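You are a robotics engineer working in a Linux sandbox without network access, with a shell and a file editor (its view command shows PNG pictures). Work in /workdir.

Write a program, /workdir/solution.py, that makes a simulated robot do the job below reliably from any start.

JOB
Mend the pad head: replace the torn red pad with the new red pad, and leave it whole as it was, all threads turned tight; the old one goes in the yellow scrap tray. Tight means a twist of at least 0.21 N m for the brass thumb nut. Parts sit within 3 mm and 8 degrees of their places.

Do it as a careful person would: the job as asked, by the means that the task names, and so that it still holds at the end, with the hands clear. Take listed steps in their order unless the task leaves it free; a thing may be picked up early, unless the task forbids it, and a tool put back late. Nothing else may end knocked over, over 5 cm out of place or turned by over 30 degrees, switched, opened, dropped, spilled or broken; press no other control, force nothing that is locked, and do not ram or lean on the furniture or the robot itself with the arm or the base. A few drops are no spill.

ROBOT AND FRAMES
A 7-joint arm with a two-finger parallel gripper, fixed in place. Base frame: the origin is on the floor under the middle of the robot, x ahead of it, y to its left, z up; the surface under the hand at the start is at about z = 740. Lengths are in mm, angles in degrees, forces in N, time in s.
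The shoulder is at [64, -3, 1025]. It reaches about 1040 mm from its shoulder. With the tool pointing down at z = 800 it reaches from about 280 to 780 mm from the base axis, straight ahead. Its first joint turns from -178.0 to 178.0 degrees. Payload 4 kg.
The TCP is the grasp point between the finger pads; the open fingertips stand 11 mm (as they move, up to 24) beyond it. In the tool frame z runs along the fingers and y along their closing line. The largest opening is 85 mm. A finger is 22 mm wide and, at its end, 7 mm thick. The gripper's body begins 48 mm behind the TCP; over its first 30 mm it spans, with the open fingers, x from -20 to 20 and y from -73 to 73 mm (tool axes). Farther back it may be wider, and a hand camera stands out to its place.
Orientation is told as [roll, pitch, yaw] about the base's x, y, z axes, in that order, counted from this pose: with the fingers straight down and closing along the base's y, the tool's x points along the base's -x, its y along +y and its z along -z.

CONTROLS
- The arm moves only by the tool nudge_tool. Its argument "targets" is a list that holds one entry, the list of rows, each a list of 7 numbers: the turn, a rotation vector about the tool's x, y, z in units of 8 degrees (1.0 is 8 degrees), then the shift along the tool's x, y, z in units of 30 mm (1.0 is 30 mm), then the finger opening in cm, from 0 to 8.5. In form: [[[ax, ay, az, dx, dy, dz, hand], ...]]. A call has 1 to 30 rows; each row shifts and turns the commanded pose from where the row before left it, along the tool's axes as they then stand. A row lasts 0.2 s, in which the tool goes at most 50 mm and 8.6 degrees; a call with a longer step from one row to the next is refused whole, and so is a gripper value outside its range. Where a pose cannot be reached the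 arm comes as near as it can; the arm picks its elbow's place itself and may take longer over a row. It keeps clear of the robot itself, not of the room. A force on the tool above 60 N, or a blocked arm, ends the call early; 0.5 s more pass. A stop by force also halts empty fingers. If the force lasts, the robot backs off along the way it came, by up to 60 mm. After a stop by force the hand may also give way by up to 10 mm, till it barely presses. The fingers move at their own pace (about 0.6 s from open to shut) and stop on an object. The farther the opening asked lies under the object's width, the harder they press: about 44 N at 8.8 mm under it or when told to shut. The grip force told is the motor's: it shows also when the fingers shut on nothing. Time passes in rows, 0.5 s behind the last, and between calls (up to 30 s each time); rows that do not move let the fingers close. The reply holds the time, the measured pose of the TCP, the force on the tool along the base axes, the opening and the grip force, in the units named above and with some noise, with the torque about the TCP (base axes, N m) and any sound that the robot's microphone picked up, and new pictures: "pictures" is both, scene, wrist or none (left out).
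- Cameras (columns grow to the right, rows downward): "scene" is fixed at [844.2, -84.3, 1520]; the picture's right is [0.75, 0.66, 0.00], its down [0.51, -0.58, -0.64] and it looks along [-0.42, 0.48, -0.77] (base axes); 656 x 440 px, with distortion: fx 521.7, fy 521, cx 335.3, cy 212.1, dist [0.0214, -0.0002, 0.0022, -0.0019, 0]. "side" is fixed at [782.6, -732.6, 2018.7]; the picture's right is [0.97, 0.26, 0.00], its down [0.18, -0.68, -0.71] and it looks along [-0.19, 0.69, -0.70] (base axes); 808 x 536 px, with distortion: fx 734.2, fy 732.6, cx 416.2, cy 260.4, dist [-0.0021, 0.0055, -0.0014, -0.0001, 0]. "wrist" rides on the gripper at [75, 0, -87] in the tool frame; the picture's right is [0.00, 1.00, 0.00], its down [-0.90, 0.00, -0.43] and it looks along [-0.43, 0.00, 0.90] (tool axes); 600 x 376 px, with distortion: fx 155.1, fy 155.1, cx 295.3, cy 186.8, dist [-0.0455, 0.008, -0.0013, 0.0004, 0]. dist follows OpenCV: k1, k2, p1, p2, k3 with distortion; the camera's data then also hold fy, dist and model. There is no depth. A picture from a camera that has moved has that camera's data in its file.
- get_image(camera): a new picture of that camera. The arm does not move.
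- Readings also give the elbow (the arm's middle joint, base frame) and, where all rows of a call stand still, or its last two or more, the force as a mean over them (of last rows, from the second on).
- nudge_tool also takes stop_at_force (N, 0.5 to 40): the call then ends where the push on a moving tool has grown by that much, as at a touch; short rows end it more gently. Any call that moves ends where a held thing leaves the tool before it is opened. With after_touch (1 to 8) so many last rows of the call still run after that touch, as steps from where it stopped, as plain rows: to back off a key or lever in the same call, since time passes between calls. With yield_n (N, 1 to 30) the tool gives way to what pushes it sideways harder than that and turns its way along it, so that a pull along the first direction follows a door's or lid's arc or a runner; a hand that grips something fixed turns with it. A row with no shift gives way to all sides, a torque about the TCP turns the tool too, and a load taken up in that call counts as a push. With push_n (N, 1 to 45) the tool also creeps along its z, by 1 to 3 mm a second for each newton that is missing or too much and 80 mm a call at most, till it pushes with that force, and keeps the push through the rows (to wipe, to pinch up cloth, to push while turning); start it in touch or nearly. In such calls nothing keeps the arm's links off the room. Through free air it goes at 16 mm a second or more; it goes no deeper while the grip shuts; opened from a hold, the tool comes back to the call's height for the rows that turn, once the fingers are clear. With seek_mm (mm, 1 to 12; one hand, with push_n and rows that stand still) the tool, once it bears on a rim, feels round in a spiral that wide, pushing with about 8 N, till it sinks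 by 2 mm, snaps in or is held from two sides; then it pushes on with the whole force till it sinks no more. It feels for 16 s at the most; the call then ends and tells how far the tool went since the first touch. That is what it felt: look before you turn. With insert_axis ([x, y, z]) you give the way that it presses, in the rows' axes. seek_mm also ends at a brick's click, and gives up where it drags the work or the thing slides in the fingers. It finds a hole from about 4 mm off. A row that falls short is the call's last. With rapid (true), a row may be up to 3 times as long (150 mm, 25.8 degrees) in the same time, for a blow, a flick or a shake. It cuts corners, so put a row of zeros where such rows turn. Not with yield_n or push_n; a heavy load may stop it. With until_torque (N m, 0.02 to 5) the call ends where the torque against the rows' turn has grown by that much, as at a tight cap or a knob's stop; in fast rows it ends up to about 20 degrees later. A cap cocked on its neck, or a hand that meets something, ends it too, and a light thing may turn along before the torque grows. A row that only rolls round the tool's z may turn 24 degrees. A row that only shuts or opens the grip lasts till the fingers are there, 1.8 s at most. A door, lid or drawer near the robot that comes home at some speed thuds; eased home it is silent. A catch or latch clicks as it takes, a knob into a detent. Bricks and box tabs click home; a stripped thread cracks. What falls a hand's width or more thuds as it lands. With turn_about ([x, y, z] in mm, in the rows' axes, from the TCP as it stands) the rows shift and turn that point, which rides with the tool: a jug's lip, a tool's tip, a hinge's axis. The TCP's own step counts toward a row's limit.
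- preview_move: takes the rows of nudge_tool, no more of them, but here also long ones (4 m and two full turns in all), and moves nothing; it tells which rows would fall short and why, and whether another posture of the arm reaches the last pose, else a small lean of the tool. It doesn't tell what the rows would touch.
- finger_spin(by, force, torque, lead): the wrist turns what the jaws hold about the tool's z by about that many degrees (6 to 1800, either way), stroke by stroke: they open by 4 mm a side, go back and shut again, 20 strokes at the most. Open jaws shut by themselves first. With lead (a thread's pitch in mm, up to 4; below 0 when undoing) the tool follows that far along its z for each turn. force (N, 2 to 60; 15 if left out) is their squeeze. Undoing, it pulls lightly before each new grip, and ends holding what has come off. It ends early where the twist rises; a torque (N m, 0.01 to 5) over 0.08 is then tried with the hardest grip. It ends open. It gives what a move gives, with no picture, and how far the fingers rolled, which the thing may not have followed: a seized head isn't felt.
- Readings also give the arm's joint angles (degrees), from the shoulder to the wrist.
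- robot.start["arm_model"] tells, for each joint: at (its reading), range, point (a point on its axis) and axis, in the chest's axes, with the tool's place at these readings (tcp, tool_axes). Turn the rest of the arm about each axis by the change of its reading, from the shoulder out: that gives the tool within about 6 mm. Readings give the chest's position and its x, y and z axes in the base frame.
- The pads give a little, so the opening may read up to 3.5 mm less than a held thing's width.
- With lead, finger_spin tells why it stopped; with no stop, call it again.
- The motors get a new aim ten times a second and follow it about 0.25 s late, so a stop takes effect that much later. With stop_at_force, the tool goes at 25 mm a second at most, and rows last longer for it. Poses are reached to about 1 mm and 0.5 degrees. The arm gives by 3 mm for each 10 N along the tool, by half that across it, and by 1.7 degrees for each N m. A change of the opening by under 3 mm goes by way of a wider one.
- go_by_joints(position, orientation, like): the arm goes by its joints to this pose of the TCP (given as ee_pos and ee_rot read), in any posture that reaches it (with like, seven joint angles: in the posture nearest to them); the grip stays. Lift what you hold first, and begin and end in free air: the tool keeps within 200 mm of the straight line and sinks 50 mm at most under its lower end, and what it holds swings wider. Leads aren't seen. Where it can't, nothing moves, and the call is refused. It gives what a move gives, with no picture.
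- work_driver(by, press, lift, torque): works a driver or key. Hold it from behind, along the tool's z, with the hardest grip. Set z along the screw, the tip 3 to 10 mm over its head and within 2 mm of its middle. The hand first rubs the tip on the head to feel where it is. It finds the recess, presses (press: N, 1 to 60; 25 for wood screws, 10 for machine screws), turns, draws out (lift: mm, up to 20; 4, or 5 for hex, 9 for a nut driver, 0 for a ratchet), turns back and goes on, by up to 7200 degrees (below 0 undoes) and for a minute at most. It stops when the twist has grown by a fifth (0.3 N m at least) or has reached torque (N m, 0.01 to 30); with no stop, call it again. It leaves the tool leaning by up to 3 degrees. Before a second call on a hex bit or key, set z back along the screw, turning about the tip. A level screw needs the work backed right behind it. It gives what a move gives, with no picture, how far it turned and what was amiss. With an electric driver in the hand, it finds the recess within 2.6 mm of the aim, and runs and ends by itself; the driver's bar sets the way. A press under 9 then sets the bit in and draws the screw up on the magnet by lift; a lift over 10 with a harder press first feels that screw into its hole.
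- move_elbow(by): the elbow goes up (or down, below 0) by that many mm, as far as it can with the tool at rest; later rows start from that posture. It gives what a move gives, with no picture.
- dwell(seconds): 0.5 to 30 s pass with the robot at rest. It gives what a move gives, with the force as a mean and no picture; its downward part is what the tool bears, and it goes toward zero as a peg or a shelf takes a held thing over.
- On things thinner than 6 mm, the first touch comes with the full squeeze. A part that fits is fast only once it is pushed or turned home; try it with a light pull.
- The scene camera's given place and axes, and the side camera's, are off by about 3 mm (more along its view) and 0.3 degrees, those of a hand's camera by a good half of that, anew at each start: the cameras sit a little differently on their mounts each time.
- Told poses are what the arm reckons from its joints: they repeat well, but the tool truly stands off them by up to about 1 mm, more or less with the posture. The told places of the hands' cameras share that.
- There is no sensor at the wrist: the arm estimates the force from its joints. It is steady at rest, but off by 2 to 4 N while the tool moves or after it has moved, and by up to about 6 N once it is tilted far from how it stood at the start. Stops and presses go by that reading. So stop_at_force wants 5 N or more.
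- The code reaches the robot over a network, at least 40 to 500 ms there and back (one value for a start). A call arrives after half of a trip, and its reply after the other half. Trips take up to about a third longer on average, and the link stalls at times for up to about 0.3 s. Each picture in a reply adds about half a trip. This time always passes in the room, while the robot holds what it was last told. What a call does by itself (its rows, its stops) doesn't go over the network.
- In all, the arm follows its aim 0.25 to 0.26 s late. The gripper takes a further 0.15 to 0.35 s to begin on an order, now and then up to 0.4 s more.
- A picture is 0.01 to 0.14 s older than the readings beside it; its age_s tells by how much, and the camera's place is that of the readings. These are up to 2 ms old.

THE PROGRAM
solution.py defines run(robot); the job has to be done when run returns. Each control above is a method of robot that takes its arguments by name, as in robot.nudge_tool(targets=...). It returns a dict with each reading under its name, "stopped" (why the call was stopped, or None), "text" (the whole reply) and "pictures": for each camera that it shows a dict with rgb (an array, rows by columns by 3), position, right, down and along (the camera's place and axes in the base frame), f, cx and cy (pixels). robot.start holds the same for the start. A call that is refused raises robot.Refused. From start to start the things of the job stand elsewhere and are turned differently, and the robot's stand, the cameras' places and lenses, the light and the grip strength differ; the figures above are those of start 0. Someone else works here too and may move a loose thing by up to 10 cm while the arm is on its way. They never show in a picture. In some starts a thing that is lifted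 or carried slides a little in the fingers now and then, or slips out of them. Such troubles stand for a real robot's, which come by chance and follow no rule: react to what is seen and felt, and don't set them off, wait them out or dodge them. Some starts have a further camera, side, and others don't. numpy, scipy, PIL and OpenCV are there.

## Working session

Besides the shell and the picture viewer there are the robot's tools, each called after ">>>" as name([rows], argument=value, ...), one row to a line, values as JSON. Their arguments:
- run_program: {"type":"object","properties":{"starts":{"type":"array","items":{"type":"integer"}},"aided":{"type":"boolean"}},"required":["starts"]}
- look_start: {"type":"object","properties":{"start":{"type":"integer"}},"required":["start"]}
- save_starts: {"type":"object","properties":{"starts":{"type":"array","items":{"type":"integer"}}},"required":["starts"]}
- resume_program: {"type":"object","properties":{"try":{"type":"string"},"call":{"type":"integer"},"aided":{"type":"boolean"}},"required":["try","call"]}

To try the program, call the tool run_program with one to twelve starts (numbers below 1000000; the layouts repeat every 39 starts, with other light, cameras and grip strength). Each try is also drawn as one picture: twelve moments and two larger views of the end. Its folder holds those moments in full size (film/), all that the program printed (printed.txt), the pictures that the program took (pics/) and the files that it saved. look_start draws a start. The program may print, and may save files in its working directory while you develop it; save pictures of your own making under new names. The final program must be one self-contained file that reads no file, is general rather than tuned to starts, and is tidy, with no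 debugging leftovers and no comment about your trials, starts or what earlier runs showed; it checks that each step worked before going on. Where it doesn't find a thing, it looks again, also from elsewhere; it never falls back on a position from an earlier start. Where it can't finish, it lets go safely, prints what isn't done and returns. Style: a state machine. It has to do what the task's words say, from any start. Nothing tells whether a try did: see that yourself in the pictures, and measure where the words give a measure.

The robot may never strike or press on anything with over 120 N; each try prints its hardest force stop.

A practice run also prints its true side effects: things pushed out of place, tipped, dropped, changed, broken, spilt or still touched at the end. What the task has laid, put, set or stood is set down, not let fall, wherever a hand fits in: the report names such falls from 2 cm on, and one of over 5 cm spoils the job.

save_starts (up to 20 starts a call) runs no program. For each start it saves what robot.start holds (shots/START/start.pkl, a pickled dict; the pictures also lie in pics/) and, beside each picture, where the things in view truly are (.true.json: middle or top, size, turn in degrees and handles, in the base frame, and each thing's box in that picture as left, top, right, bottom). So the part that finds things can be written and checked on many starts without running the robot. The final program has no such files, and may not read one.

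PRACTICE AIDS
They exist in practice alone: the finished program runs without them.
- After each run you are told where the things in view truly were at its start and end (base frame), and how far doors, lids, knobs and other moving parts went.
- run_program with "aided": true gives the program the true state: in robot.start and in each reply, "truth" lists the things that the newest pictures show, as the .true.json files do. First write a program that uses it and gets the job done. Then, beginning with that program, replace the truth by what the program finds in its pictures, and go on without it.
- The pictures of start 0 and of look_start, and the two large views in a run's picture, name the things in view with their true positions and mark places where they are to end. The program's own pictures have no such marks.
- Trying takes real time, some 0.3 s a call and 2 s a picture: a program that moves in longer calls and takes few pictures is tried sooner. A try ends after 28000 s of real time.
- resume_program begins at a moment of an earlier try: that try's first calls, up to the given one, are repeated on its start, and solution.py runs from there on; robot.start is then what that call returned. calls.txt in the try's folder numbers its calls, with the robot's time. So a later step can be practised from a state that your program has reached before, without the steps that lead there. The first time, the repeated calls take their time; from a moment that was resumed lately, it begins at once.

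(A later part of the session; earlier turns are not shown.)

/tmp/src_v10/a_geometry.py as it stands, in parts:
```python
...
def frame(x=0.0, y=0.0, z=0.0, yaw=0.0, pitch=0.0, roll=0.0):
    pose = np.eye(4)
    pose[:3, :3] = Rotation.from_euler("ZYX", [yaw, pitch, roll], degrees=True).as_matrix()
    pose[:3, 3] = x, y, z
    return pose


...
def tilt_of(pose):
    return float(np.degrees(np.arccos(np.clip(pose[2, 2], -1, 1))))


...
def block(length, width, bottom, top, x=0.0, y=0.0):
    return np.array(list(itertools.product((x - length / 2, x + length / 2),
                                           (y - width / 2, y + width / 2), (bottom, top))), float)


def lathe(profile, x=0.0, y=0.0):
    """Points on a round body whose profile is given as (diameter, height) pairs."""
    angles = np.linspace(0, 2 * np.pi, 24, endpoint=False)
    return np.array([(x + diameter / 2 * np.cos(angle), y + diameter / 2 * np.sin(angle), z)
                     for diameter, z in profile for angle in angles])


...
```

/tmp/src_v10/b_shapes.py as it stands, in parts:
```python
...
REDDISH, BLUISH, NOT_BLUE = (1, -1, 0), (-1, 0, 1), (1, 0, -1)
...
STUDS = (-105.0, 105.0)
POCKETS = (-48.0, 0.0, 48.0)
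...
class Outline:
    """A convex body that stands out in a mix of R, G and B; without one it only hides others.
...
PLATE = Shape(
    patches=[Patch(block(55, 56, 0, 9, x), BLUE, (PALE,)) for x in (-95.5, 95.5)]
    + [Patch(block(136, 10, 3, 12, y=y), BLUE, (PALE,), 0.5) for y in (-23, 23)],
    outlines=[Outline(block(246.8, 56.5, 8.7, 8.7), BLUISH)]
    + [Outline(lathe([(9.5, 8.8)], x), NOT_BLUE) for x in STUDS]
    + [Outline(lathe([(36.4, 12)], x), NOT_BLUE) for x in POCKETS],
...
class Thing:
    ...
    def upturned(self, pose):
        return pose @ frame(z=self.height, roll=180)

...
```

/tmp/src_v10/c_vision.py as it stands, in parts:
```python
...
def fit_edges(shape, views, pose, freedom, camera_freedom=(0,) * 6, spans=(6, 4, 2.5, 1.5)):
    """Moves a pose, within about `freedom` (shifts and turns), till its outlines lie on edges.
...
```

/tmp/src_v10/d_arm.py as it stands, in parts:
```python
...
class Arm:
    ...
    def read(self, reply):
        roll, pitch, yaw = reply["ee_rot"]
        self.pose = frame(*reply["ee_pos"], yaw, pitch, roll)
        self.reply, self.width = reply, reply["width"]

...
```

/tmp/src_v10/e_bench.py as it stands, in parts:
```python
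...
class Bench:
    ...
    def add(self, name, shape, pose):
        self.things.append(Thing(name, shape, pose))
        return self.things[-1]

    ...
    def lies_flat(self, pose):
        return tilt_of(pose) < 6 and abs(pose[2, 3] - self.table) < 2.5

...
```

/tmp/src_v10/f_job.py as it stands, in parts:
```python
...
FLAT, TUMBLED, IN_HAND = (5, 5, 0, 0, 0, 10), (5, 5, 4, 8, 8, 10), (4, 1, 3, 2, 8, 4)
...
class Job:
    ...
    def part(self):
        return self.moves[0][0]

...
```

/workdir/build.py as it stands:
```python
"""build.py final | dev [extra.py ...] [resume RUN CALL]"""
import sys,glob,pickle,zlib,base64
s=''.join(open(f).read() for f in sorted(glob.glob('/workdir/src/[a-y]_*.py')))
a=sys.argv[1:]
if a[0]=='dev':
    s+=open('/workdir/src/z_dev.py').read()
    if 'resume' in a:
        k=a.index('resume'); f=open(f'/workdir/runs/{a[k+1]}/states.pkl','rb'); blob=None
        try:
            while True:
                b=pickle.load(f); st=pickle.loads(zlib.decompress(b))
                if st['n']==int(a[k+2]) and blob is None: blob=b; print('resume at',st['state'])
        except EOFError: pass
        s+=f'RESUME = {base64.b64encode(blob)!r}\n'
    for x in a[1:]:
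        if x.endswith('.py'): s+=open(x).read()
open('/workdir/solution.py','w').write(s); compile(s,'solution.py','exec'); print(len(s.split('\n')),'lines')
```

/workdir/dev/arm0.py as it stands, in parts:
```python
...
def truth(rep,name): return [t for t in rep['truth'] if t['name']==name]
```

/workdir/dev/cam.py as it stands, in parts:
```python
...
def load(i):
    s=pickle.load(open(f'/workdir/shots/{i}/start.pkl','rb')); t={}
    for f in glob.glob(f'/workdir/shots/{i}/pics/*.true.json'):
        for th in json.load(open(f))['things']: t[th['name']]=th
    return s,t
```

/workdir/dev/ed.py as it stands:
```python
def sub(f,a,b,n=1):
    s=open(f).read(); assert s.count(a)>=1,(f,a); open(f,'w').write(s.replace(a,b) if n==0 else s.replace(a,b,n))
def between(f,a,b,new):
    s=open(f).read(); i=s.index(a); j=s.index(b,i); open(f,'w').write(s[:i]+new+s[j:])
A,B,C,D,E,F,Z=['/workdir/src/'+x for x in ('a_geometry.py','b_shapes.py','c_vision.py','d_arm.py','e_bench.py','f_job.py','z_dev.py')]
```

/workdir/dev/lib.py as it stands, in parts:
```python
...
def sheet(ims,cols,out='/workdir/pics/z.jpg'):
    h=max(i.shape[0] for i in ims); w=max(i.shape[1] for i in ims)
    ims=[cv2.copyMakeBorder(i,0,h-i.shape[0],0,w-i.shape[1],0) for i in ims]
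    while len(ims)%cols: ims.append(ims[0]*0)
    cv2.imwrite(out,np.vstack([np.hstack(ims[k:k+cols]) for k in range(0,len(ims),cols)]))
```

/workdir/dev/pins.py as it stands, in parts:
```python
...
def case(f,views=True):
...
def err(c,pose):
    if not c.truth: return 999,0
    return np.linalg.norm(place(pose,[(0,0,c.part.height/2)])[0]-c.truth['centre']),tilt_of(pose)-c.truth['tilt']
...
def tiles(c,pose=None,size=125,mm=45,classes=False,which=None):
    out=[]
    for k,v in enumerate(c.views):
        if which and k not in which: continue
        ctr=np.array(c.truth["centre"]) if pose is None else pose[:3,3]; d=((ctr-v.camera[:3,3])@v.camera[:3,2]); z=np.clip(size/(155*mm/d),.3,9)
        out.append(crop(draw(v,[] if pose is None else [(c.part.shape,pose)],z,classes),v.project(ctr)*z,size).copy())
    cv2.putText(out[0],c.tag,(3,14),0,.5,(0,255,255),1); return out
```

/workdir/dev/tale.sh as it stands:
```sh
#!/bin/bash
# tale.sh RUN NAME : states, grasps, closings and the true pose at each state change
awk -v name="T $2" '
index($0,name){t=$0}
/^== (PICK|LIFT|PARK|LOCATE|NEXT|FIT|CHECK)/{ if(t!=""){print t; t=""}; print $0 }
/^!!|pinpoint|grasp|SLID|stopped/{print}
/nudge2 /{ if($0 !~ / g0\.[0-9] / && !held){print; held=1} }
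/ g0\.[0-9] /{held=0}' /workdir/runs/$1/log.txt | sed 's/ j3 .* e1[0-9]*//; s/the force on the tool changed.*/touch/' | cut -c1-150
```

>>> run_program(starts=[1,4,6,7,10,12,13,15,16,22,33,36], aided=true)

```text
start 1: the program ran to its end; ended at 1591 s after 444 calls; force stops 0; side effects: none; picture: runs/035_start1/film.png
truly, at the start (base frame, mm): blue printing pad middle [574.0, 430.0, 783.0], turned -45.0 degrees; new red pad middle [375.0, 461.0, 761.0], turned -174.0 degrees; white printing pad middle [642.0, 362.0, 783.0], turned -45.0 degrees; clamp plate middle [608.0, 396.0, 777.0], turned -45.0 degrees; dust cover middle [608.0, 396.0, 796.0], turned -45.0 degrees; brass thumb nut middle [534.0, 470.0, 788.0], turned -45.0 degrees; brass thumb nut middle [682.0, 322.0, 788.0], turned -45.0 degrees; torn red pad middle [608.0, 396.0, 783.0], turned -45.0 degrees; yellow scrap tray top [733.0, 168.0, 744.0], turned -11.0 degrees; scrap tray middle [733.0, 168.0, 760.0], turned -11.0 degrees; pad head middle [608.0, 396.0, 771.0], turned -45.0 degrees
truly, at the end (base frame, mm): blue printing pad middle [574.0, 430.0, 783.0], turned -45.0 degrees; new red pad middle [375.0, 461.0, 761.0], turned -174.0 degrees; white printing pad middle [642.0, 362.0, 783.0], turned -45.0 degrees; clamp plate middle [599.0, 389.0, 793.0], turned -45.0 degrees; dust cover middle [296.0, 621.0, 756.0], turned -135.0 degrees; brass thumb nut middle [282.0, 495.0, 748.0], turned -118.0 degrees; brass thumb nut middle [531.0, 205.0, 748.0], turned 53.0 degrees; torn red pad middle [608.0, 396.0, 783.0], turned -45.0 degrees; yellow scrap tray top [733.0, 168.0, 744.0], turned -11.0 degrees; pad head middle [608.0, 396.0, 771.0], turned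 -45.0 degrees; scrap tray middle [733.0, 168.0, 760.0], turned -11.0 degrees
Stopped, because the clamp plate isn't seen. Not done: clamp plate not taken off; torn pad not put in the tray; new pad not fitted; clamp plate not fitted; thumb nut not fitted; thumb nut not fitted; dust cover not fitted
PARK#40 PARK#106 PARK#181 PARK#221 LOCATE#275 LOCATE#332 LOCATE#388 LOCATE#442

start 4: the program ran to its end; ended at 3281 s after 1603 calls; force stops 0; side effects: none; picture: runs/035_start4/film.png
truly, at the start (base frame, mm): blue printing pad middle [397.0, 536.0, 783.0], turned -45.0 degrees; new red pad middle [281.0, 672.0, 761.0], turned 47.0 degrees; white printing pad middle [465.0, 468.0, 783.0], turned -45.0 degrees; clamp plate middle [431.0, 502.0, 777.0], turned -45.0 degrees; dust cover middle [431.0, 502.0, 796.0], turned -45.0 degrees; brass thumb nut middle [357.0, 576.0, 788.0], turned -45.0 degrees; brass thumb nut middle [506.0, 428.0, 788.0], turned -45.0 degrees; torn red pad middle [431.0, 502.0, 783.0], turned -45.0 degrees; yellow scrap tray top [687.0, 395.0, 744.0], turned -35.0 degrees; pad head middle [431.0, 502.0, 771.0], turned -45.0 degrees; scrap tray middle [687.0, 395.0, 760.0], turned -35.0 degrees
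truly, at the end (base frame, mm): blue printing pad middle [397.0, 536.0, 783.0], turned -45.0 degrees; new red pad middle [431.0, 502.0, 783.0], turned -45.0 degrees; white printing pad middle [465.0, 469.0, 783.0], turned -45.0 degrees; clamp plate middle [432.0, 502.0, 780.0], turned -45.0 degrees; dust cover middle [523.0, 270.0, 756.0], turned -45.0 degrees; brass thumb nut middle [226.0, 538.0, 748.0], turned 60.0 degrees; brass thumb nut middle [506.0, 428.0, 789.0], turned -66.0 degrees; torn red pad middle [686.0, 396.0, 765.0], turned 0.0 degrees; yellow scrap tray top [688.0, 394.0, 744.0], turned -35.0 degrees; pad head middle [431.0, 502.0, 771.0], turned -45.0 degrees; scrap tray middle [688.0, 394.0, 760.0], turned -35.0 degrees
Stopped, because the thumb nut doesn't go into its place. Not done: thumb nut not fitted; dust cover not fitted
PARK#40 PARK#181 SCRAP#231 PARK#272 PICK#292 FIT#354 PARK#396 FIT#491 CHECK#553 CHECK#640 CHECK#702 LIFT#741 CHECK#805 CHECK#868 CHECK#913 CHECK#955 PARK#1020 FIT#1123 LIFT#1144 FIT#1190 FIT#1235 FIT#1292 FIT#1341 FIT#1388 FIT#1434 LIFT#1455 FIT#1504 FIT#1552 FIT#1597

start 6: the program ran to its end; ended at 1567 s after 701 calls; force stops 0; side effects: none; picture: runs/035_start6/film.png
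truly, at the start (base frame, mm): blue printing pad middle [433.0, 430.0, 783.0], turned -45.0 degrees; new red pad middle [339.0, 307.0, 761.0], turned 51.0 degrees; white printing pad middle [500.0, 362.0, 783.0], turned -45.0 degrees; clamp plate middle [467.0, 396.0, 777.0], turned -45.0 degrees; dust cover middle [467.0, 396.0, 796.0], turned -45.0 degrees; brass thumb nut middle [392.0, 470.0, 788.0], turned -45.0 degrees; brass thumb nut middle [541.0, 322.0, 788.0], turned -45.0 degrees; torn red pad middle [467.0, 396.0, 783.0], turned -45.0 degrees; yellow scrap tray top [704.0, 241.0, 744.0], turned -62.0 degrees
truly, at the end (base frame, mm): blue printing pad middle [433.0, 430.0, 783.0], turned -45.0 degrees; new red pad middle [467.0, 395.0, 783.0], turned 45.0 degrees; white printing pad middle [500.0, 362.0, 783.0], turned -45.0 degrees; clamp plate middle [467.0, 396.0, 777.0], turned -45.0 degrees; dust cover middle [467.0, 397.0, 796.0], turned -45.0 degrees; brass thumb nut middle [393.0, 470.0, 788.0], turned -22.0 degrees; brass thumb nut middle [541.0, 322.0, 788.0], turned 52.0 degrees; torn red pad middle [707.0, 237.0, 765.0], turned 165.0 degrees; yellow scrap tray top [704.0, 241.0, 744.0], turned -62.0 degrees; pad head middle [467.0, 396.0, 771.0], turned -45.0 degrees; scrap tray middle [704.0, 241.0, 760.0], turned -62.0 degrees
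Done: the new pad is in, both nuts are tight, the cover is on, the torn pad is in the tray.
PARK#40 PARK#163 PARK#205 SCRAP#275 PARK#323 PARK#341 FIT#444 PARK#637

start 7: the program ran to its end; ended at 1718 s after 723 calls; force stops 0; side effects: none; picture: runs/035_start7/film.png
truly, at the start (base frame, mm): blue printing pad middle [362.0, 430.0, 783.0], turned -45.0 degrees; new red pad middle [388.0, 553.0, 761.0], turned 65.0 degrees; white printing pad middle [430.0, 362.0, 783.0], turned -45.0 degrees; clamp plate middle [396.0, 396.0, 777.0], turned -45.0 degrees; dust cover middle [396.0, 396.0, 796.0], turned -45.0 degrees; brass thumb nut middle [322.0, 470.0, 788.0], turned -45.0 degrees; brass thumb nut middle [470.0, 322.0, 788.0], turned -45.0 degrees; torn red pad middle [396.0, 396.0, 783.0], turned -45.0 degrees; yellow scrap tray top [463.0, 138.0, 744.0], turned -39.0 degrees; pad head middle [396.0, 396.0, 771.0], turned -45.0 degrees; scrap tray middle [463.0, 138.0, 760.0], turned -39.0 degrees; leaflet middle [547.0, 663.0, 873.0], turned -51.0 degrees
truly, at the end (base frame, mm): blue printing pad middle [361.0, 430.0, 783.0], turned -45.0 degrees; new red pad middle [396.0, 396.0, 783.0], turned 45.0 degrees; white printing pad middle [430.0, 362.0, 783.0], turned -45.0 degrees; clamp plate middle [395.0, 395.0, 777.0], turned -45.0 degrees; dust cover middle [396.0, 395.0, 796.0], turned -45.0 degrees; brass thumb nut middle [321.0, 470.0, 788.0], turned -39.0 degrees; brass thumb nut middle [470.0, 322.0, 788.0], turned 19.0 degrees; torn red pad middle [466.0, 141.0, 765.0], turned 91.0 degrees; yellow scrap tray top [463.0, 138.0, 744.0], turned -39.0 degrees; pad head middle [396.0, 396.0, 771.0], turned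 -45.0 degrees; scrap tray middle [463.0, 138.0, 760.0], turned -39.0 degrees
Done: the new pad is in, both nuts are tight, the cover is on, the torn pad is in the tray.
SCRAP#164 FIT#297 PICK#307 PICK#318 PICK#328 PICK#339 PICK#349 PICK#359 PICK#370 FIT#502 PICK#677

start 10: the program ran to its end; ended at 1421 s after 476 calls; force stops 0; side effects: ph torn on the floor; picture: runs/035_start10/film.png
truly, at the start (base frame, mm): blue printing pad middle [539.0, 395.0, 783.0], turned -45.0 degrees; new red pad middle [430.0, 594.0, 761.0], turned -21.0 degrees; white printing pad middle [607.0, 327.0, 783.0], turned -45.0 degrees; clamp plate middle [573.0, 361.0, 777.0], turned -45.0 degrees; dust cover middle [573.0, 361.0, 796.0], turned -45.0 degrees; brass thumb nut middle [498.0, 435.0, 788.0], turned -45.0 degrees; brass thumb nut middle [647.0, 287.0, 788.0], turned -45.0 degrees; torn red pad middle [573.0, 361.0, 783.0], turned -45.0 degrees; yellow scrap tray top [704.0, 91.0, 744.0], turned -26.0 degrees; scrap tray middle [704.0, 91.0, 760.0], turned -26.0 degrees
truly, at the end (base frame, mm): blue printing pad middle [538.0, 395.0, 783.0], turned -45.0 degrees; new red pad middle [430.0, 594.0, 761.0], turned -21.0 degrees; white printing pad middle [606.0, 327.0, 783.0], turned -45.0 degrees; clamp plate middle [495.0, 284.0, 746.0], turned -45.0 degrees; dust cover middle [319.0, 432.0, 756.0], turned -45.0 degrees; brass thumb nut middle [311.0, 622.0, 748.0], turned 29.0 degrees; brass thumb nut middle [715.0, 233.0, 748.0], turned 47.0 degrees; yellow scrap tray top [704.0, 91.0, 744.0], turned -26.0 degrees; pad head middle [572.0, 361.0, 771.0], turned -45.0 degrees; scrap tray middle [704.0, 91.0, 760.0], turned -26.0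 degrees; leaflet middle [725.0, 511.0, 873.0], turned -47.0 degrees
Stopped, because the torn pad isn't seen. Not done: torn pad not put in the tray; new pad not fitted; clamp plate not fitted; thumb nut not fitted; thumb nut not fitted; dust cover not fitted
PARK#42 SCRAP#212 SCRAP#253 LOCATE#310 LOCATE#365 LOCATE#419 LOCATE#474

start 12: the program ran to its end; ended at 1838 s after 718 calls; force stops 0; side effects: none; picture: runs/035_start12/film.png
truly, at the start (base frame, mm): blue printing pad middle [433.0, 430.0, 783.0], turned -45.0 degrees; new red pad middle [276.0, 560.0, 761.0], turned -7.0 degrees; white printing pad middle [501.0, 362.0, 783.0], turned -45.0 degrees; clamp plate middle [467.0, 396.0, 777.0], turned -45.0 degrees; dust cover middle [467.0, 396.0, 796.0], turned -45.0 degrees; brass thumb nut middle [392.0, 470.0, 788.0], turned -45.0 degrees; brass thumb nut middle [541.0, 322.0, 788.0], turned -45.0 degrees; torn red pad middle [467.0, 396.0, 783.0], turned -45.0 degrees; yellow scrap tray top [609.0, 207.0, 744.0], turned -62.0 degrees; pad head middle [467.0, 396.0, 771.0], turned -45.0 degrees; leaflet middle [467.0, 624.0, 873.0], turned -46.0 degrees
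truly, at the end (base frame, mm): blue printing pad middle [433.0, 430.0, 783.0], turned -45.0 degrees; new red pad middle [467.0, 395.0, 783.0], turned -45.0 degrees; white printing pad middle [501.0, 362.0, 783.0], turned -45.0 degrees; clamp plate middle [467.0, 395.0, 777.0], turned -45.0 degrees; dust cover middle [467.0, 396.0, 796.0], turned -45.0 degrees; brass thumb nut middle [393.0, 470.0, 788.0], turned -18.0 degrees; brass thumb nut middle [541.0, 322.0, 788.0], turned 25.0 degrees; torn red pad middle [611.0, 203.0, 765.0], turned -44.0 degrees; yellow scrap tray top [609.0, 207.0, 744.0], turned -62.0 degrees; pad head middle [467.0, 396.0, 771.0], turned -45.0 degrees; scrap tray middle [609.0, 207.0, 760.0], turned -62.0 degrees; leaflet middle [467.0, 624.0, 873.0], turned -46.0 degrees
Done: the new pad is in, both nuts are tight, the cover is on, the torn pad is in the tray.
PARK#40 PICK#100 PICK#152 LIFT#207 FIT#377 FIT#564 PARK#608

start 13: the program ran to its end; ended at 2485 s after 1109 calls; force stops 0; side effects: none; picture: runs/035_start13/film.png
truly, at the start (base frame, mm): blue printing pad middle [468.0, 395.0, 783.0], turned -45.0 degrees; new red pad middle [330.0, 490.0, 761.0], turned -11.0 degrees; white printing pad middle [536.0, 327.0, 783.0], turned -45.0 degrees; clamp plate middle [502.0, 361.0, 777.0], turned -45.0 degrees; dust cover middle [502.0, 361.0, 796.0], turned -45.0 degrees; brass thumb nut middle [428.0, 435.0, 788.0], turned -45.0 degrees; brass thumb nut middle [576.0, 287.0, 788.0], turned -45.0 degrees; torn red pad middle [502.0, 361.0, 783.0], turned -45.0 degrees; yellow scrap tray top [757.0, 273.0, 744.0], turned -29.0 degrees; pad head middle [502.0, 361.0, 771.0], turned -45.0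 degrees; scrap tray middle [757.0, 273.0, 760.0], turned -29.0 degrees
truly, at the end (base frame, mm): blue printing pad middle [468.0, 395.0, 783.0], turned -45.0 degrees; new red pad middle [502.0, 362.0, 783.0], turned 45.0 degrees; white printing pad middle [536.0, 328.0, 783.0], turned -45.0 degrees; clamp plate middle [503.0, 361.0, 780.0], turned -45.0 degrees; dust cover middle [587.0, 121.0, 756.0], turned -45.0 degrees; brass thumb nut middle [301.0, 400.0, 748.0], turned 1.0 degrees; brass thumb nut middle [576.0, 287.0, 789.0], turned 41.0 degrees; torn red pad middle [756.0, 271.0, 765.0], turned -105.0 degrees; yellow scrap tray top [761.0, 271.0, 744.0], turned -28.0 degrees; pad head middle [502.0, 361.0, 771.0], turned -45.0 degrees; leaflet middle [550.0, 585.0, 873.0], turned -31.0 degrees; scrap tray middle [761.0, 271.0, 760.0], turned -28.0 degrees
Stopped, because the thumb nut can't be taken up squarely. Not done: thumb nut not fitted; dust cover not fitted
PARK#40 PARK#158 PARK#187 SCRAP#238 FIT#352 PICK#433 FIT#562 FIT#673 FIT#723 FIT#773 FIT#820 FIT#864 FIT#910 FIT#954 FIT#1000 FIT#1050 FIT#1096 PARK#1107

start 15: the program ran to its end; ended at 1884 s after 681 calls; force stops 0; side effects: none; picture: runs/035_start15/film.png
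truly, at the start (base frame, mm): blue printing pad middle [433.0, 501.0, 783.0], turned -45.0 degrees; new red pad middle [203.0, 563.0, 761.0], turned 56.0 degrees; white printing pad middle [500.0, 433.0, 783.0], turned -45.0 degrees; clamp plate middle [467.0, 467.0, 777.0], turned -45.0 degrees; dust cover middle [467.0, 467.0, 796.0], turned -45.0 degrees; brass thumb nut middle [392.0, 541.0, 788.0], turned -45.0 degrees; brass thumb nut middle [541.0, 393.0, 788.0], turned -45.0 degrees; torn red pad middle [467.0, 467.0, 783.0], turned -45.0 degrees; yellow scrap tray top [604.0, 206.0, 744.0], turned -45.0 degrees; pad head middle [467.0, 467.0, 771.0], turned -45.0 degrees; scrap tray middle [604.0, 206.0, 760.0], turned -45.0 degrees
truly, at the end (base frame, mm): blue printing pad middle [433.0, 501.0, 783.0], turned -45.0 degrees; new red pad middle [467.0, 467.0, 783.0], turned -135.0 degrees; white printing pad middle [501.0, 433.0, 783.0], turned -45.0 degrees; clamp plate middle [467.0, 467.0, 777.0], turned -45.0 degrees; dust cover middle [467.0, 467.0, 796.0], turned -45.0 degrees; brass thumb nut middle [393.0, 541.0, 788.0], turned -24.0 degrees; brass thumb nut middle [541.0, 393.0, 788.0], turned 21.0 degrees; torn red pad middle [606.0, 206.0, 765.0], turned 0.0 degrees; yellow scrap tray top [604.0, 206.0, 744.0], turned -45.0 degrees; pad head middle [467.0, 467.0, 771.0], turned -45.0 degrees; scrap tray middle [604.0, 206.0, 760.0], turned -45.0 degrees; leaflet middle [624.0, 643.0, 873.0], turned -36.0 degrees
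Done: the new pad is in, both nuts are tight, the cover is on, the torn pad is in the tray.
PARK#40 LIFT#195 SCRAP#244 FIT#314 FIT#553 PARK#585

start 16: the program ran to its end; ended at 2187 s after 937 calls; force stops 0; side effects: none; picture: runs/035_start16/film.png
truly, at the start (base frame, mm): blue printing pad middle [468.0, 465.0, 783.0], turned -45.0 degrees; new red pad middle [314.0, 519.0, 761.0], turned -166.0 degrees; white printing pad middle [536.0, 397.0, 783.0], turned -45.0 degrees; clamp plate middle [502.0, 431.0, 777.0], turned -45.0 degrees; dust cover middle [502.0, 431.0, 796.0], turned -45.0 degrees; brass thumb nut middle [428.0, 506.0, 788.0], turned -45.0 degrees; brass thumb nut middle [576.0, 357.0, 788.0], turned -45.0 degrees; torn red pad middle [502.0, 431.0, 783.0], turned -45.0 degrees; yellow scrap tray top [703.0, 196.0, 744.0], turned -67.0 degrees; pad head middle [502.0, 431.0, 771.0], turned -45.0 degrees; leaflet middle [532.0, 654.0, 873.0], turned -47.0 degrees
truly, at the end (base frame, mm): blue printing pad middle [468.0, 466.0, 783.0], turned -45.0 degrees; new red pad middle [502.0, 432.0, 783.0], turned -45.0 degrees; white printing pad middle [536.0, 398.0, 783.0], turned -45.0 degrees; clamp plate middle [503.0, 431.0, 777.0], turned -45.0 degrees; dust cover middle [503.0, 430.0, 796.0], turned -45.0 degrees; brass thumb nut middle [428.0, 506.0, 788.0], turned -24.0 degrees; brass thumb nut middle [577.0, 357.0, 788.0], turned -85.0 degrees; torn red pad middle [700.0, 192.0, 765.0], turned -120.0 degrees; yellow scrap tray top [703.0, 196.0, 744.0], turned -67.0 degrees; pad head middle [502.0, 431.0, 771.0], turned -45.0 degrees; leaflet middle [532.0, 654.0, 873.0], turned -47.0 degrees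; scrap tray middle [703.0, 196.0, 760.0], turned -67.0 degrees
solution.py:1376: UserWarning: Gimbal lock detected. Setting third angle to zero since it is not possible to uniquely determine all angles.
  grasp = bench.best_grasp(part, max(self.tries - 2 * bench.lies_flat(part.pose), 0))
Done: the new pad is in, both nuts are tight, the cover is on, the torn pad is in the tray.
PARK#40 PARK#91 PARK#194 PARK#297 SCRAP#390 FIT#528 FIT#624 PICK#636 FIT#676 FIT#848

start 22: the program ran to its end; ended at 2010 s after 805 calls; force stops 0; side effects: none; picture: runs/035_start22/film.png
truly, at the start (base frame, mm): blue printing pad middle [503.0, 430.0, 783.0], turned -45.0 degrees; new red pad middle [434.0, 656.0, 761.0], turned -159.0 degrees; white printing pad middle [571.0, 362.0, 783.0], turned -45.0 degrees; clamp plate middle [537.0, 396.0, 777.0], turned -45.0 degrees; dust cover middle [537.0, 396.0, 796.0], turned -45.0 degrees; brass thumb nut middle [463.0, 470.0, 788.0], turned -45.0 degrees; brass thumb nut middle [612.0, 322.0, 788.0], turned -45.0 degrees; torn red pad middle [537.0, 396.0, 783.0], turned -45.0 degrees; yellow scrap tray top [789.0, 221.0, 744.0], turned -22.0 degrees; pad head middle [537.0, 396.0, 771.0], turned -45.0 degrees
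truly, at the end (base frame, mm): blue printing pad middle [503.0, 430.0, 783.0], turned -45.0 degrees; new red pad middle [538.0, 396.0, 783.0], turned 134.0 degrees; white printing pad middle [572.0, 363.0, 783.0], turned -45.0 degrees; clamp plate middle [538.0, 396.0, 777.0], turned -45.0 degrees; dust cover middle [582.0, 157.0, 756.0], turned 134.0 degrees; brass thumb nut middle [463.0, 470.0, 788.0], turned -22.0 degrees; brass thumb nut middle [612.0, 322.0, 788.0], turned 25.0 degrees; torn red pad middle [773.0, 223.0, 765.0], turned -59.0 degrees; yellow scrap tray top [789.0, 221.0, 744.0], turned -22.0 degrees; pad head middle [537.0, 396.0, 771.0], turned -45.0 degrees; scrap tray middle [789.0, 221.0, 760.0], turned -22.0 degrees
Stopped, because nothing bears the dust cover. Not done: dust cover not fitted
PARK#40 PARK#76 PARK#177 PARK#274 FIT#315 PARK#350 FIT#406 FIT#597 PARK#632 PARK#726 PARK#734 PARK#742 PARK#750 PARK#758 PARK#766 PARK#774 PARK#782 PARK#790 PARK#798

start 33: the program ran to its end; ended at 2475 s after 903 calls; force stops 0; side effects: none; picture: runs/035_start33/film.png
truly, at the start (base frame, mm): blue printing pad middle [433.0, 572.0, 783.0], turned -45.0 degrees; new red pad middle [334.0, 730.0, 761.0], turned 172.0 degrees; white printing pad middle [500.0, 504.0, 783.0], turned -45.0 degrees; clamp plate middle [466.0, 538.0, 777.0], turned -45.0 degrees; dust cover middle [466.0, 538.0, 796.0], turned -45.0 degrees; brass thumb nut middle [392.0, 612.0, 788.0], turned -45.0 degrees; brass thumb nut middle [541.0, 463.0, 788.0], turned -45.0 degrees; torn red pad middle [466.0, 538.0, 783.0], turned -45.0 degrees; yellow scrap tray top [547.0, 294.0, 744.0], turned -53.0 degrees; scrap tray middle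 [547.0, 294.0, 760.0], turned -53.0 degrees; pad head middle [466.0, 538.0, 771.0], turned -45.0 degrees
truly, at the end (base frame, mm): blue printing pad middle [433.0, 572.0, 783.0], turned -45.0 degrees; new red pad middle [467.0, 537.0, 783.0], turned 45.0 degrees; white printing pad middle [501.0, 504.0, 783.0], turned -45.0 degrees; clamp plate middle [467.0, 537.0, 777.0], turned -45.0 degrees; dust cover middle [467.0, 538.0, 796.0], turned -45.0 degrees; brass thumb nut middle [392.0, 612.0, 788.0], turned -37.0 degrees; brass thumb nut middle [541.0, 463.0, 788.0], turned 97.0 degrees; torn red pad middle [554.0, 281.0, 765.0], turned -90.0 degrees; yellow scrap tray top [551.0, 285.0, 744.0], turned -52.0 degrees; pad head middle [467.0, 537.0, 771.0], turned -45.0 degrees; scrap tray middle [551.0, 285.0, 760.0], turned -52.0 degrees; leaflet middle [705.0, 659.0, 873.0], turned -26.0 degrees
Done: the new pad is in, both nuts are tight, the cover is on, the torn pad is in the tray.
PARK#40 PICK#117 PICK#133 PICK#163 PARK#225 PARK#286 PARK#334 SCRAP#383 PICK#465 FIT#552 FIT#593 FIT#724 FIT#809 FIT#849

start 36: the program ran to its end; ended at 4160 s after 1487 calls; force stops 0; side effects: none; picture: runs/035_start36/film.png
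truly, at the start (base frame, mm): blue printing pad middle [433.0, 359.0, 783.0], turned -45.0 degrees; new red pad middle [219.0, 339.0, 761.0], turned 111.0 degrees; white printing pad middle [501.0, 292.0, 783.0], turned -45.0 degrees; clamp plate middle [467.0, 325.0, 777.0], turned -45.0 degrees; dust cover middle [467.0, 325.0, 796.0], turned -45.0 degrees; brass thumb nut middle [392.0, 400.0, 788.0], turned -45.0 degrees; brass thumb nut middle [541.0, 251.0, 788.0], turned -45.0 degrees; torn red pad middle [467.0, 325.0, 783.0], turned -45.0 degrees; yellow scrap tray top [652.0, 105.0, 744.0], turned -75.0 degrees; pad head middle [467.0, 325.0, 771.0], turned -45.0 degrees; leaflet middle [554.0, 555.0, 873.0], turned -30.0 degrees; scrap tray middle [652.0, 105.0, 760.0], turned -75.0 degrees
truly, at the end (base frame, mm): blue printing pad middle [433.0, 359.0, 783.0], turned -45.0 degrees; new red pad middle [467.0, 325.0, 783.0], turned -45.0 degrees; white printing pad middle [501.0, 291.0, 783.0], turned -45.0 degrees; clamp plate middle [466.0, 324.0, 777.0], turned -45.0 degrees; dust cover middle [467.0, 324.0, 796.0], turned 135.0 degrees; brass thumb nut middle [392.0, 399.0, 788.0], turned 44.0 degrees; brass thumb nut middle [541.0, 251.0, 788.0], turned 144.0 degrees; torn red pad middle [657.0, 101.0, 765.0], turned -120.0 degrees; yellow scrap tray top [654.0, 100.0, 744.0], turned -76.0 degrees; pad head middle [467.0, 325.0, 771.0], turned -45.0 degrees; scrap tray middle [654.0, 100.0, 760.0], turned -76.0 degrees; leaflet middle [554.0, 555.0, 873.0], turned -30.0 degrees
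Done: the new pad is in, both nuts are tight, the cover is on, the torn pad is in the tray.
PARK#40 PARK#198 PICK#279 SCRAP#339 PICK#407 LOCATE#464 PICK#524 PICK#592 LOCATE#657 FIT#805 LOCATE#875 LOCATE#940 FIT#1108 FIT#1182 PARK#1304 FIT#1402
```

```bash
cd /workdir && python3 build.py final; grep -c "was DROPPED" runs/035_start*/log.txt | tr '\n' ' '
```

```text
1602 lines
runs/035_start1/log.txt:4 runs/035_start10/log.txt:2 runs/035_start12/log.txt:3 runs/035_start13/log.txt:5 runs/035_start15/log.txt:4 runs/035_start16/log.txt:7 runs/035_start22/log.txt:3 runs/035_start33/log.txt:7 runs/035_start36/log.txt:8 runs/035_start4/log.txt:5 runs/035_start6/log.txt:5 runs/035_start7/log.txt:3 
```

```bash
cd /workdir; for s in 1 4 13; do echo "--- $s"; dev/tale.sh 035_start$s "clamp plate" | awk '/^== /{p=($0~/clamp plate/)} p||/T clamp/' | grep -v "^== \(NEXT\|LIFT\)" | uniq | cut -c1-128 | head -$([ $s = 1 ] && echo 16 || echo 34); done
```

```text
--- 1
      T clamp plate [608.0, 396.0, 777.0] yaw -45.0 tilt 0 z [771.0, 783.0]
== PICK clamp plate call 211 t 654.9 cpu 69
    grasp w56 (1.5, 9) tilt 0 [ 0.   0.  21.3  0.   0.   0. ] open 74
  #217 nudge2  t666.9 p[607.8, 395.4, 792.6] r[0.2, -0.1, -44.9] F[-1.93, 0.63, -1.61] Tz0.01 w56.0 g44.2 
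    SLID clamp plate [-1.07 -0.71 -0.27 -0.32 -0.13 -0.09]
      T clamp plate [607.0, 396.0, 813.0] yaw -45.0 tilt 1 z [807.0, 819.0]
== PARK clamp plate call 219 t 671.7 cpu 70
!! PARK: the clamp plate was DROPPED
      T clamp plate [599.0, 389.0, 793.0] yaw -45.0 tilt 51 z [767.0, 818.0]
== LOCATE clamp plate call 223 t 678.8 cpu 70
    pinpoint clamp plate sup 0.20 [554.41 444.07 816.62 -39.16  11.43 -66.44] tilt 67 cpu 18.8
    pinpoint clamp plate sup 0.34 [604.89 398.08 786.73 -43.98   1.42 -89.56] tilt 90 cpu 16.8
    pinpoint clamp plate sup 0.25 [642.07 355.65 775.19 -47.04   0.79  34.01] tilt 34 cpu 17.3
    pinpoint clamp plate sup 0.47 [603.22 391.51 788.66 -44.96   0.36  52.57] tilt 53 cpu 13.6
    pinpoint clamp plate sup 0.39 [604.4  398.27 786.04 -45.08   0.07  68.93] tilt 69 cpu 14.9
!! LOCATE: the clamp plate isn't seen
--- 4
      T clamp plate [431.0, 502.0, 777.0] yaw -45.0 tilt 0 z [771.0, 783.0]
      T clamp plate [432.0, 502.0, 777.0] yaw -45.0 tilt 0 z [771.0, 783.0]
== PICK clamp plate call 171 t 434.8 cpu 31
    grasp w56 (1.5, 9) tilt 0 [ 0.   0.  21.3  0.   0.   0. ] open 74
  #177 nudge2  t444.4 p[431.4, 502.3, 793.0] r[0.2, 0.2, -45.0] F[-0.77, -0.99, -0.04] Tz-0.06 w56.0 g33.8 
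      T clamp plate [432.0, 502.0, 813.0] yaw -45.0 tilt 0 z [807.0, 819.0]
== PARK clamp plate call 179 t 448.4 cpu 31
!! PARK: the clamp plate was DROPPED
      T clamp plate [386.0, 457.0, 753.0] yaw -45.0 tilt 162 z [739.0, 767.0]
== LOCATE clamp plate call 183 t 453.3 cpu 32
    pinpoint clamp plate sup 1.25 [386.65 457.87 749.92 -45.03  -0.15  13.7 ] tilt 14 cpu 19.9
== PICK clamp plate call 191 t 469.1 cpu 52
    grasp w56 (1.5, 9) tilt 0 [ 0.   0.  21.3  0.   0.   0. ] open 74
  #198 nudge2  t499.3 p[383.4, 456.1, 774.7] r[14.1, -0.3, -45.1] F[-0.25, -0.97, 4.41] Tz0.04 w56.0 g33.5 
    SLID clamp plate [-0.15  3.96 -1.34  4.11  1.01 -0.05]
      T clamp plate [388.0, 458.0, 786.0] yaw -45.0 tilt 161 z [771.0, 801.0]
== PARK clamp plate call 200 t 503.3 cpu 53
  #208 nudge14 {'stop_at_force': 6} t512.6 p[354.0, 426.5, 767.9] r[-3.8, -1.0, -44.7] F[-0.4, -0.2, -2.5] Tz0.1 w56.0 g33.8 sto
      T clamp plate [354.0, 425.0, 746.0] yaw -45.0 tilt 180 z [740.0, 752.0]
== PICK clamp plate call 479 t 1126.8 cpu 217
    grasp w56 (1.5, 9) tilt 0 [ 0.   0.  21.3  0.   0.   0. ] open 74
  #486 nudge2  t1138.4 p[354.1, 425.3, 761.7] r[0.2, -0.1, -44.7] F[0.49, -1.81, 0.49] Tz-0.03 w56.0 g33.8 
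== FIT clamp plate call 489 t 1143.2 cpu 217
!! FIT: the clamp plate was DROPPED
      T clamp plate [398.0, 469.0, 759.0] yaw -45.0 tilt 145 z [738.0, 780.0]
== LOCATE clamp plate call 493 t 1148.2 cpu 217
    pinpoint clamp plate sup 0.92 [399.89 471.43 754.65 -45.09  -0.07  27.31] tilt 27 cpu 14.8
== PICK clamp plate call 501 t 1163.9 cpu 232
    grasp w19 (1.5,) tilt 10 [ 24.     3.06  26.67 -90.   -10.     0.  ] open 37
  #508 nudge2  t1190.1 p[409.6, 447.3, 780.0] r[0.1, 17.3, -135.1] F[-1.17, -1.5, 0.29] Tz0.08 w19.6 g38.3 
    SLID clamp plate [ 0.18  0.71 -0.59 -1.21  0.05 -0.06]
      T clamp plate [399.0, 470.0, 794.0] yaw -45.0 tilt 145 z [773.0, 815.0]
== PARK clamp plate call 510 t 1194.1 cpu 233
  #518 nudge14 {'stop_at_force': 6} t1203.4 p[371.8, 408.1, 771.4] r[0.1, -8.7, -135.0] F[0.1, -1.0, -2.1] Tz-0.08 w19.6 g37.1 s
--- 13
      T clamp plate [502.0, 361.0, 777.0] yaw -45.0 tilt 0 z [771.0, 783.0]
== PICK clamp plate call 148 t 422.9 cpu 31
    grasp w56 (1.5, 9) tilt 0 [ 0.   0.  21.3  0.   0.   0. ] open 74
  #154 nudge2  t433.8 p[502.4, 360.7, 793.3] r[0.0, 0.1, -45.0] F[0.29, -0.96, 0.14] Tz0.02 w56.0 g44.3 
      T clamp plate [502.0, 361.0, 813.0] yaw -45.0 tilt 0 z [807.0, 819.0]
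== PARK clamp plate call 156 t 438.3 cpu 31
!! PARK: the clamp plate was DROPPED
      T clamp plate [447.0, 308.0, 746.0] yaw -43.0 tilt 180 z [740.0, 752.0]
== LOCATE clamp plate call 160 t 444.3 cpu 32
    pinpoint clamp plate sup 0.89 [447.78 307.36 744.17 -42.86  -0.07  -2.38] tilt 2 cpu 19.2
== PICK clamp plate call 168 t 462.6 cpu 51
    grasp w19 (1.5,) tilt 0 [-24.     0.    25.12 -90.     0.     0.  ] open 37
  #175 nudge2  t496.1 p[431.1, 325.4, 769.3] r[0.1, -2.2, -133.3] F[-1.03, -0.72, 1.83] Tz-0.02 w18.3 g38.3 
    SLID clamp plate [-0.42  0.29 -0.76  1.75 -0.17 -0.2 ]
      T clamp plate [448.0, 309.0, 782.0] yaw -43.0 tilt 180 z [776.0, 788.0]
== PARK clamp plate call 177 t 500.6 cpu 52
  #185 nudge14 {'stop_at_force': 6} t513.1 p[407.8, 300.4, 769.7] r[0.0, -1.7, -135.4] F[-1.1, 0.1, -1.5] Tz-0.05 w18.0 g37.6 st
!! PARK: the clamp plate didn't come to rest as expected
      T clamp plate [424.0, 283.0, 746.0] yaw -45.0 tilt 180 z [740.0, 753.0]
== LOCATE clamp plate call 189 t 520.1 cpu 54
    pinpoint clamp plate sup 1.01 [424.94 282.9  740.5  -45.34   0.     0.  ] tilt 0 cpu 22.3
== PICK clamp plate call 197 t 539.1 cpu 77
    grasp w56 (1.5, 9) tilt 0 [ 0.   0.  21.3  0.   0.   0. ] open 74
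  #204 nudge2  t576.7 p[425.1, 283.9, 761.2] r[-0.1, 0.0, -45.4] F[-0.24, 0.86, -0.79] Tz0.05 w56.0 g44.9 
    SLID clamp plate [-0.36  0.47  0.42 -0.54  0.9  -0.18]
      T clamp plate [425.0, 284.0, 783.0] yaw -45.0 tilt 180 z [777.0, 789.0]
== PARK clamp plate call 207 t 582.4 cpu 77
  #215 nudge14 {'stop_at_force': 6} t594.9 p[423.7, 283.5, 761.6] r[0.2, -0.4, -44.8] F[-1.1, 0.1, -0.8] Tz0.05 w56.0 g44.7 stop
      T clamp plate [424.0, 283.0, 746.0] yaw -45.0 tilt 180 z [740.0, 752.0]
      T clamp plate [460.0, 291.0, 746.0] yaw -45.0 tilt 180 z [740.0, 752.0]
== PICK clamp plate call 431 t 1062.8 cpu 152
    grasp w19 (1.5,) tilt 0 [ 24.     0.    25.12 -90.     0.     0.  ] open 37
!! PICK: the clamp plate isn't where it was
== LOCATE clamp plate call 435 t 1073.5 cpu 152
```

```bash
cd /workdir && export OMP_NUM_THREADS=1 && cat > /tmp/t4.py <<'EOF'
exec(open('/workdir/dev/pins.py').read())
rows=[]
for f in sorted(glob.glob('/workdir/runs/0*/pin*.pkl')):
    try: c=case(f,False)
    except Exception as e: continue
    if c.part.name=='clamp plate' and c.truth and np.linalg.norm(c.near[:2,3]-c.truth['centre'][:2])<60:
        rows.append((f,c.tag,c.truth['tilt'],c.truth['centre'],round(c.support,2),round(tilt_of(c.pose))))
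pickle.dump(rows,open('/tmp/plates.pkl','wb')); print(len(rows))
import collections
print(collections.Counter(20*round(r[2]/20) for r in rows))
print([(r[1],r[2]) for r in rows if r[2]>95])
EOF
timeout 570 python3 /tmp/t4.py
```

```text
312
Counter({60: 136, 0: 91, 20: 50, 180: 16, 40: 15, 160: 3, 140: 1})
[('014/8#0165', 176), ('014/8#0173', 176), ('014/8#0296', 161), ('014/8#0358', 180), ('014/8#0423', 180), ('030/31#0234', 163), ('035/13#0168', 180), ('035/13#0197', 180), ('035/13#0443', 180), ('035/4#0191', 162), ('035/4#0501', 145), ('035/4#0564', 180), ('035/4#0587', 180), ('035/4#0650', 180), ('035/4#0713', 180), ('035/4#0751', 180), ('035/4#0815', 180), ('035/4#0879', 180), ('035/4#0923', 180), ('035/4#0966', 180)]
```

```bash
cd /workdir && export OMP_NUM_THREADS=1 && cat > /tmp/t5.py <<'EOF'
exec(open('/workdir/dev/pins.py').read())
rows=pickle.load(open('/tmp/plates.pkl','rb'))
up=[r for r in rows if r[2]==0 and r[3][2]<748 and r[1].startswith('035')][:1]+[r for r in rows if r[2]==0 and r[3][2]<748][:1]
dn=[r for r in rows if r[2]==180 and r[3][2]<748][1:2]
ims=[]
for r in up[:1]+dn+[r for r in rows if r[1].startswith('035/1#')][:1]:
    c=case(r[0]); ims+=tiles(c,None,165,105)
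sheet(ims,4)
EOF
python3 /tmp/t5.py; nproc
```

```text
1
```

View /workdir/pics/z.jpg

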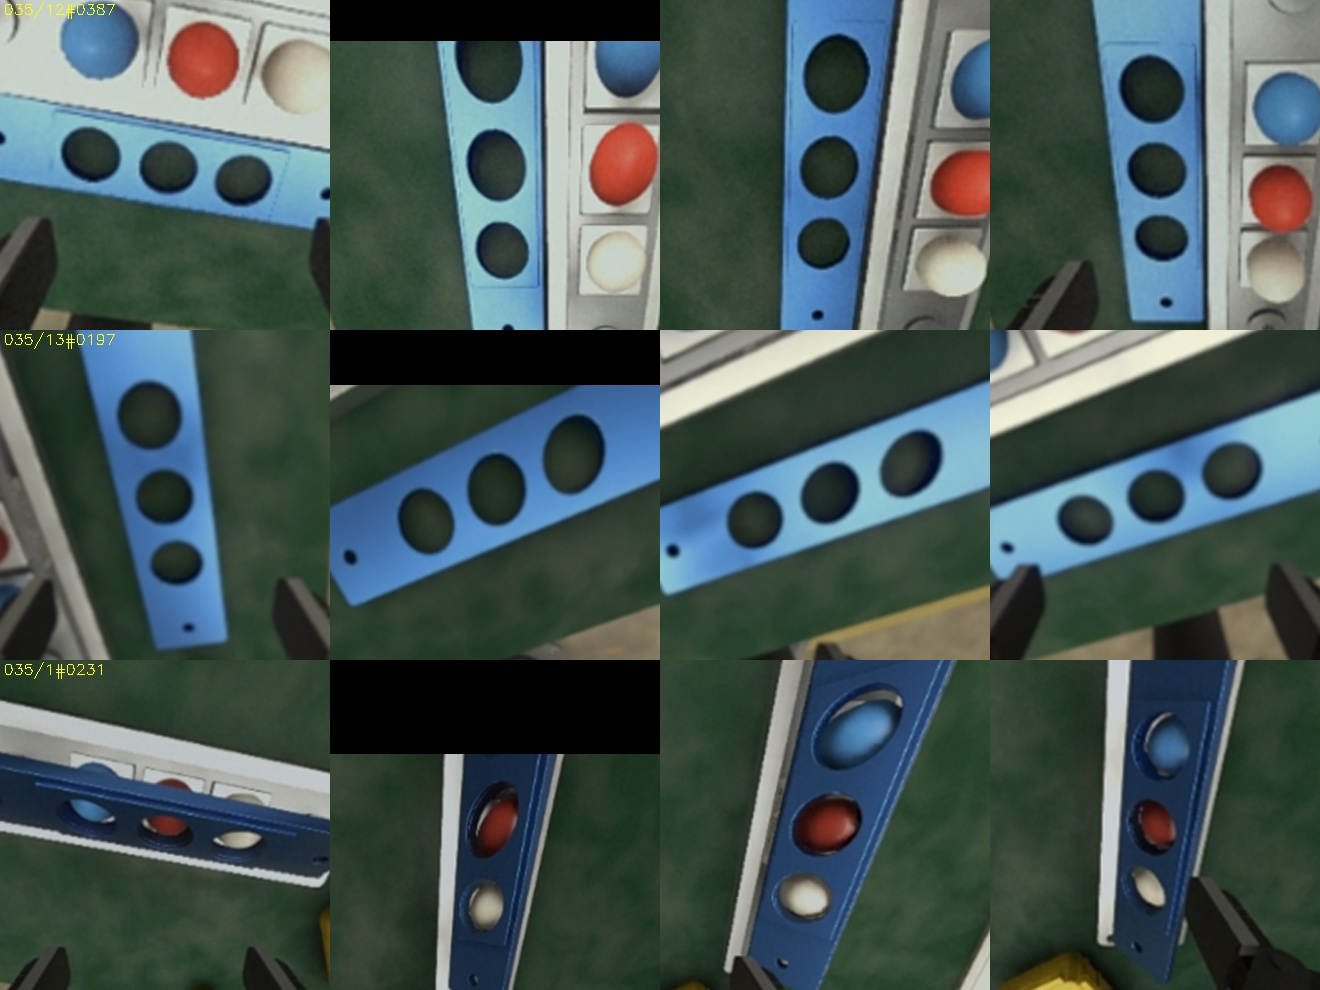

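```bash
cd /workdir && export OMP_NUM_THREADS=1 && python3 - <<'EOF'
exec(open('/workdir/dev/ed.py').read())
between(B,'''    outlines=[Outline(block(246.8''','''    profile=(Outline(block(246.4''','''    outlines=[outline for side, face, boss in ((1, 8.7, 12), (-1, 0.3, 0)) for outline in (
        Outline(block(246.8, 56.5, face, face), BLUISH, side),
        *(Outline(lathe([(9.5, face)], x), NOT_BLUE, side) for x in STUDS),
        *(Outline(lathe([(36.4, boss)], x), NOT_BLUE, side) for x in POCKETS))],
''')
EOF
cat > /tmp/t6.py <<'EOF'
exec(open('/workdir/dev/pins.py').read())
rows=pickle.load(open('/tmp/plates.pkl','rb')); seen=set(); out=[]
for r in rows:
    k=(r[1].split('#')[0],tuple(r[3]))
    if k in seen or 38<r[2]<142 or r[4]<0.6: continue
    seen.add(k); c=case(r[0]); p=c.pose if tilt_of(c.pose)<90 else c.part.upturned(c.pose)
    if err(c,p)[0]>8: continue
    res=[]
    for g in (p,c.part.upturned(p)):
        q,s,_=fit_edges(PLATE,c.views,g,TUMBLED); fl=c.bench.lies_flat(q); z=(q@frame(z=6))[2,3]-c.bench.table
        res.append((s,z))
    out.append((r[2]>90,res[0][0]-res[1][0],f"{r[1]} t{r[2]} z{r[3][2]-740:.0f} up {res[0][0]:.2f}/{res[0][1]:.1f} dn {res[1][0]:.2f}/{res[1][1]:.1f}"))
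U=sorted(o[1:] for o in out if not o[0]); print(len(U),np.percentile([u[0] for u in U],[10,50,90]))
for u in U[:12]: print(u[1])
print()
for o in out:
    if o[0]: print(o[2])
EOF
timeout 570 python3 /tmp/t6.py
```

```text
86 [-0.01  0.05  0.14]
028/11#0418 t0 z6 up 0.72/7.3 dn 0.85/5.2
035/22#0416 t0 z6 up 0.87/6.2 dn 0.94/4.0
035/12#0387 t0 z6 up 0.91/5.4 dn 0.94/3.5
035/16#0634 t37 z22 up 0.61/21.4 dn 0.63/20.0
014/15#0209 t20 z15 up 0.96/14.8 dn 0.98/12.8
019/14#0198 t0 z6 up 0.96/6.2 dn 0.97/4.3
019/20#0228 t0 z6 up 0.97/5.8 dn 0.98/4.0
014/22#0239 t0 z6 up 0.93/5.5 dn 0.93/3.7
035/16#0686 t0 z6 up 0.97/5.8 dn 0.98/4.4
012/26#0301 t0 z6 up 0.97/6.3 dn 0.97/4.4
019/26#0191 t0 z6 up 0.98/5.4 dn 0.99/3.7
019/20#0723 t0 z6 up 0.96/6.1 dn 0.97/4.1

014/8#0165 t176 z11 up 0.73/12.8 dn 0.93/10.9
014/8#0296 t161 z14 up 0.90/15.6 dn 0.99/13.9
014/8#0358 t180 z37 up 0.73/39.7 dn 0.76/37.1
014/8#0423 t180 z37 up 0.78/39.2 dn 0.81/37.0
030/31#0234 t163 z13 up 0.85/14.7 dn 0.97/13.1
035/13#0168 t180 z6 up 0.52/10.2 dn 0.68/7.7
035/13#0197 t180 z6 up 0.60/8.8 dn 0.90/6.3
035/13#0443 t180 z6 up 0.55/8.6 dn 0.81/6.7
035/4#0191 t162 z13 up 0.87/14.7 dn 1.00/13.0
035/4#0501 t145 z19 up 0.68/18.5 dn 0.79/19.1
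035/4#0564 t180 z37 up 0.67/39.4 dn 0.74/36.9
035/4#0713 t180 z37 up 0.81/38.9 dn 0.78/37.1
035/4#0751 t180 z6 up 0.91/7.6 dn 1.00/6.1
035/4#0879 t180 z37 up 0.72/39.6 dn 0.78/37.1
035/4#0966 t180 z37 up 0.76/38.8 dn 0.78/37.0
```

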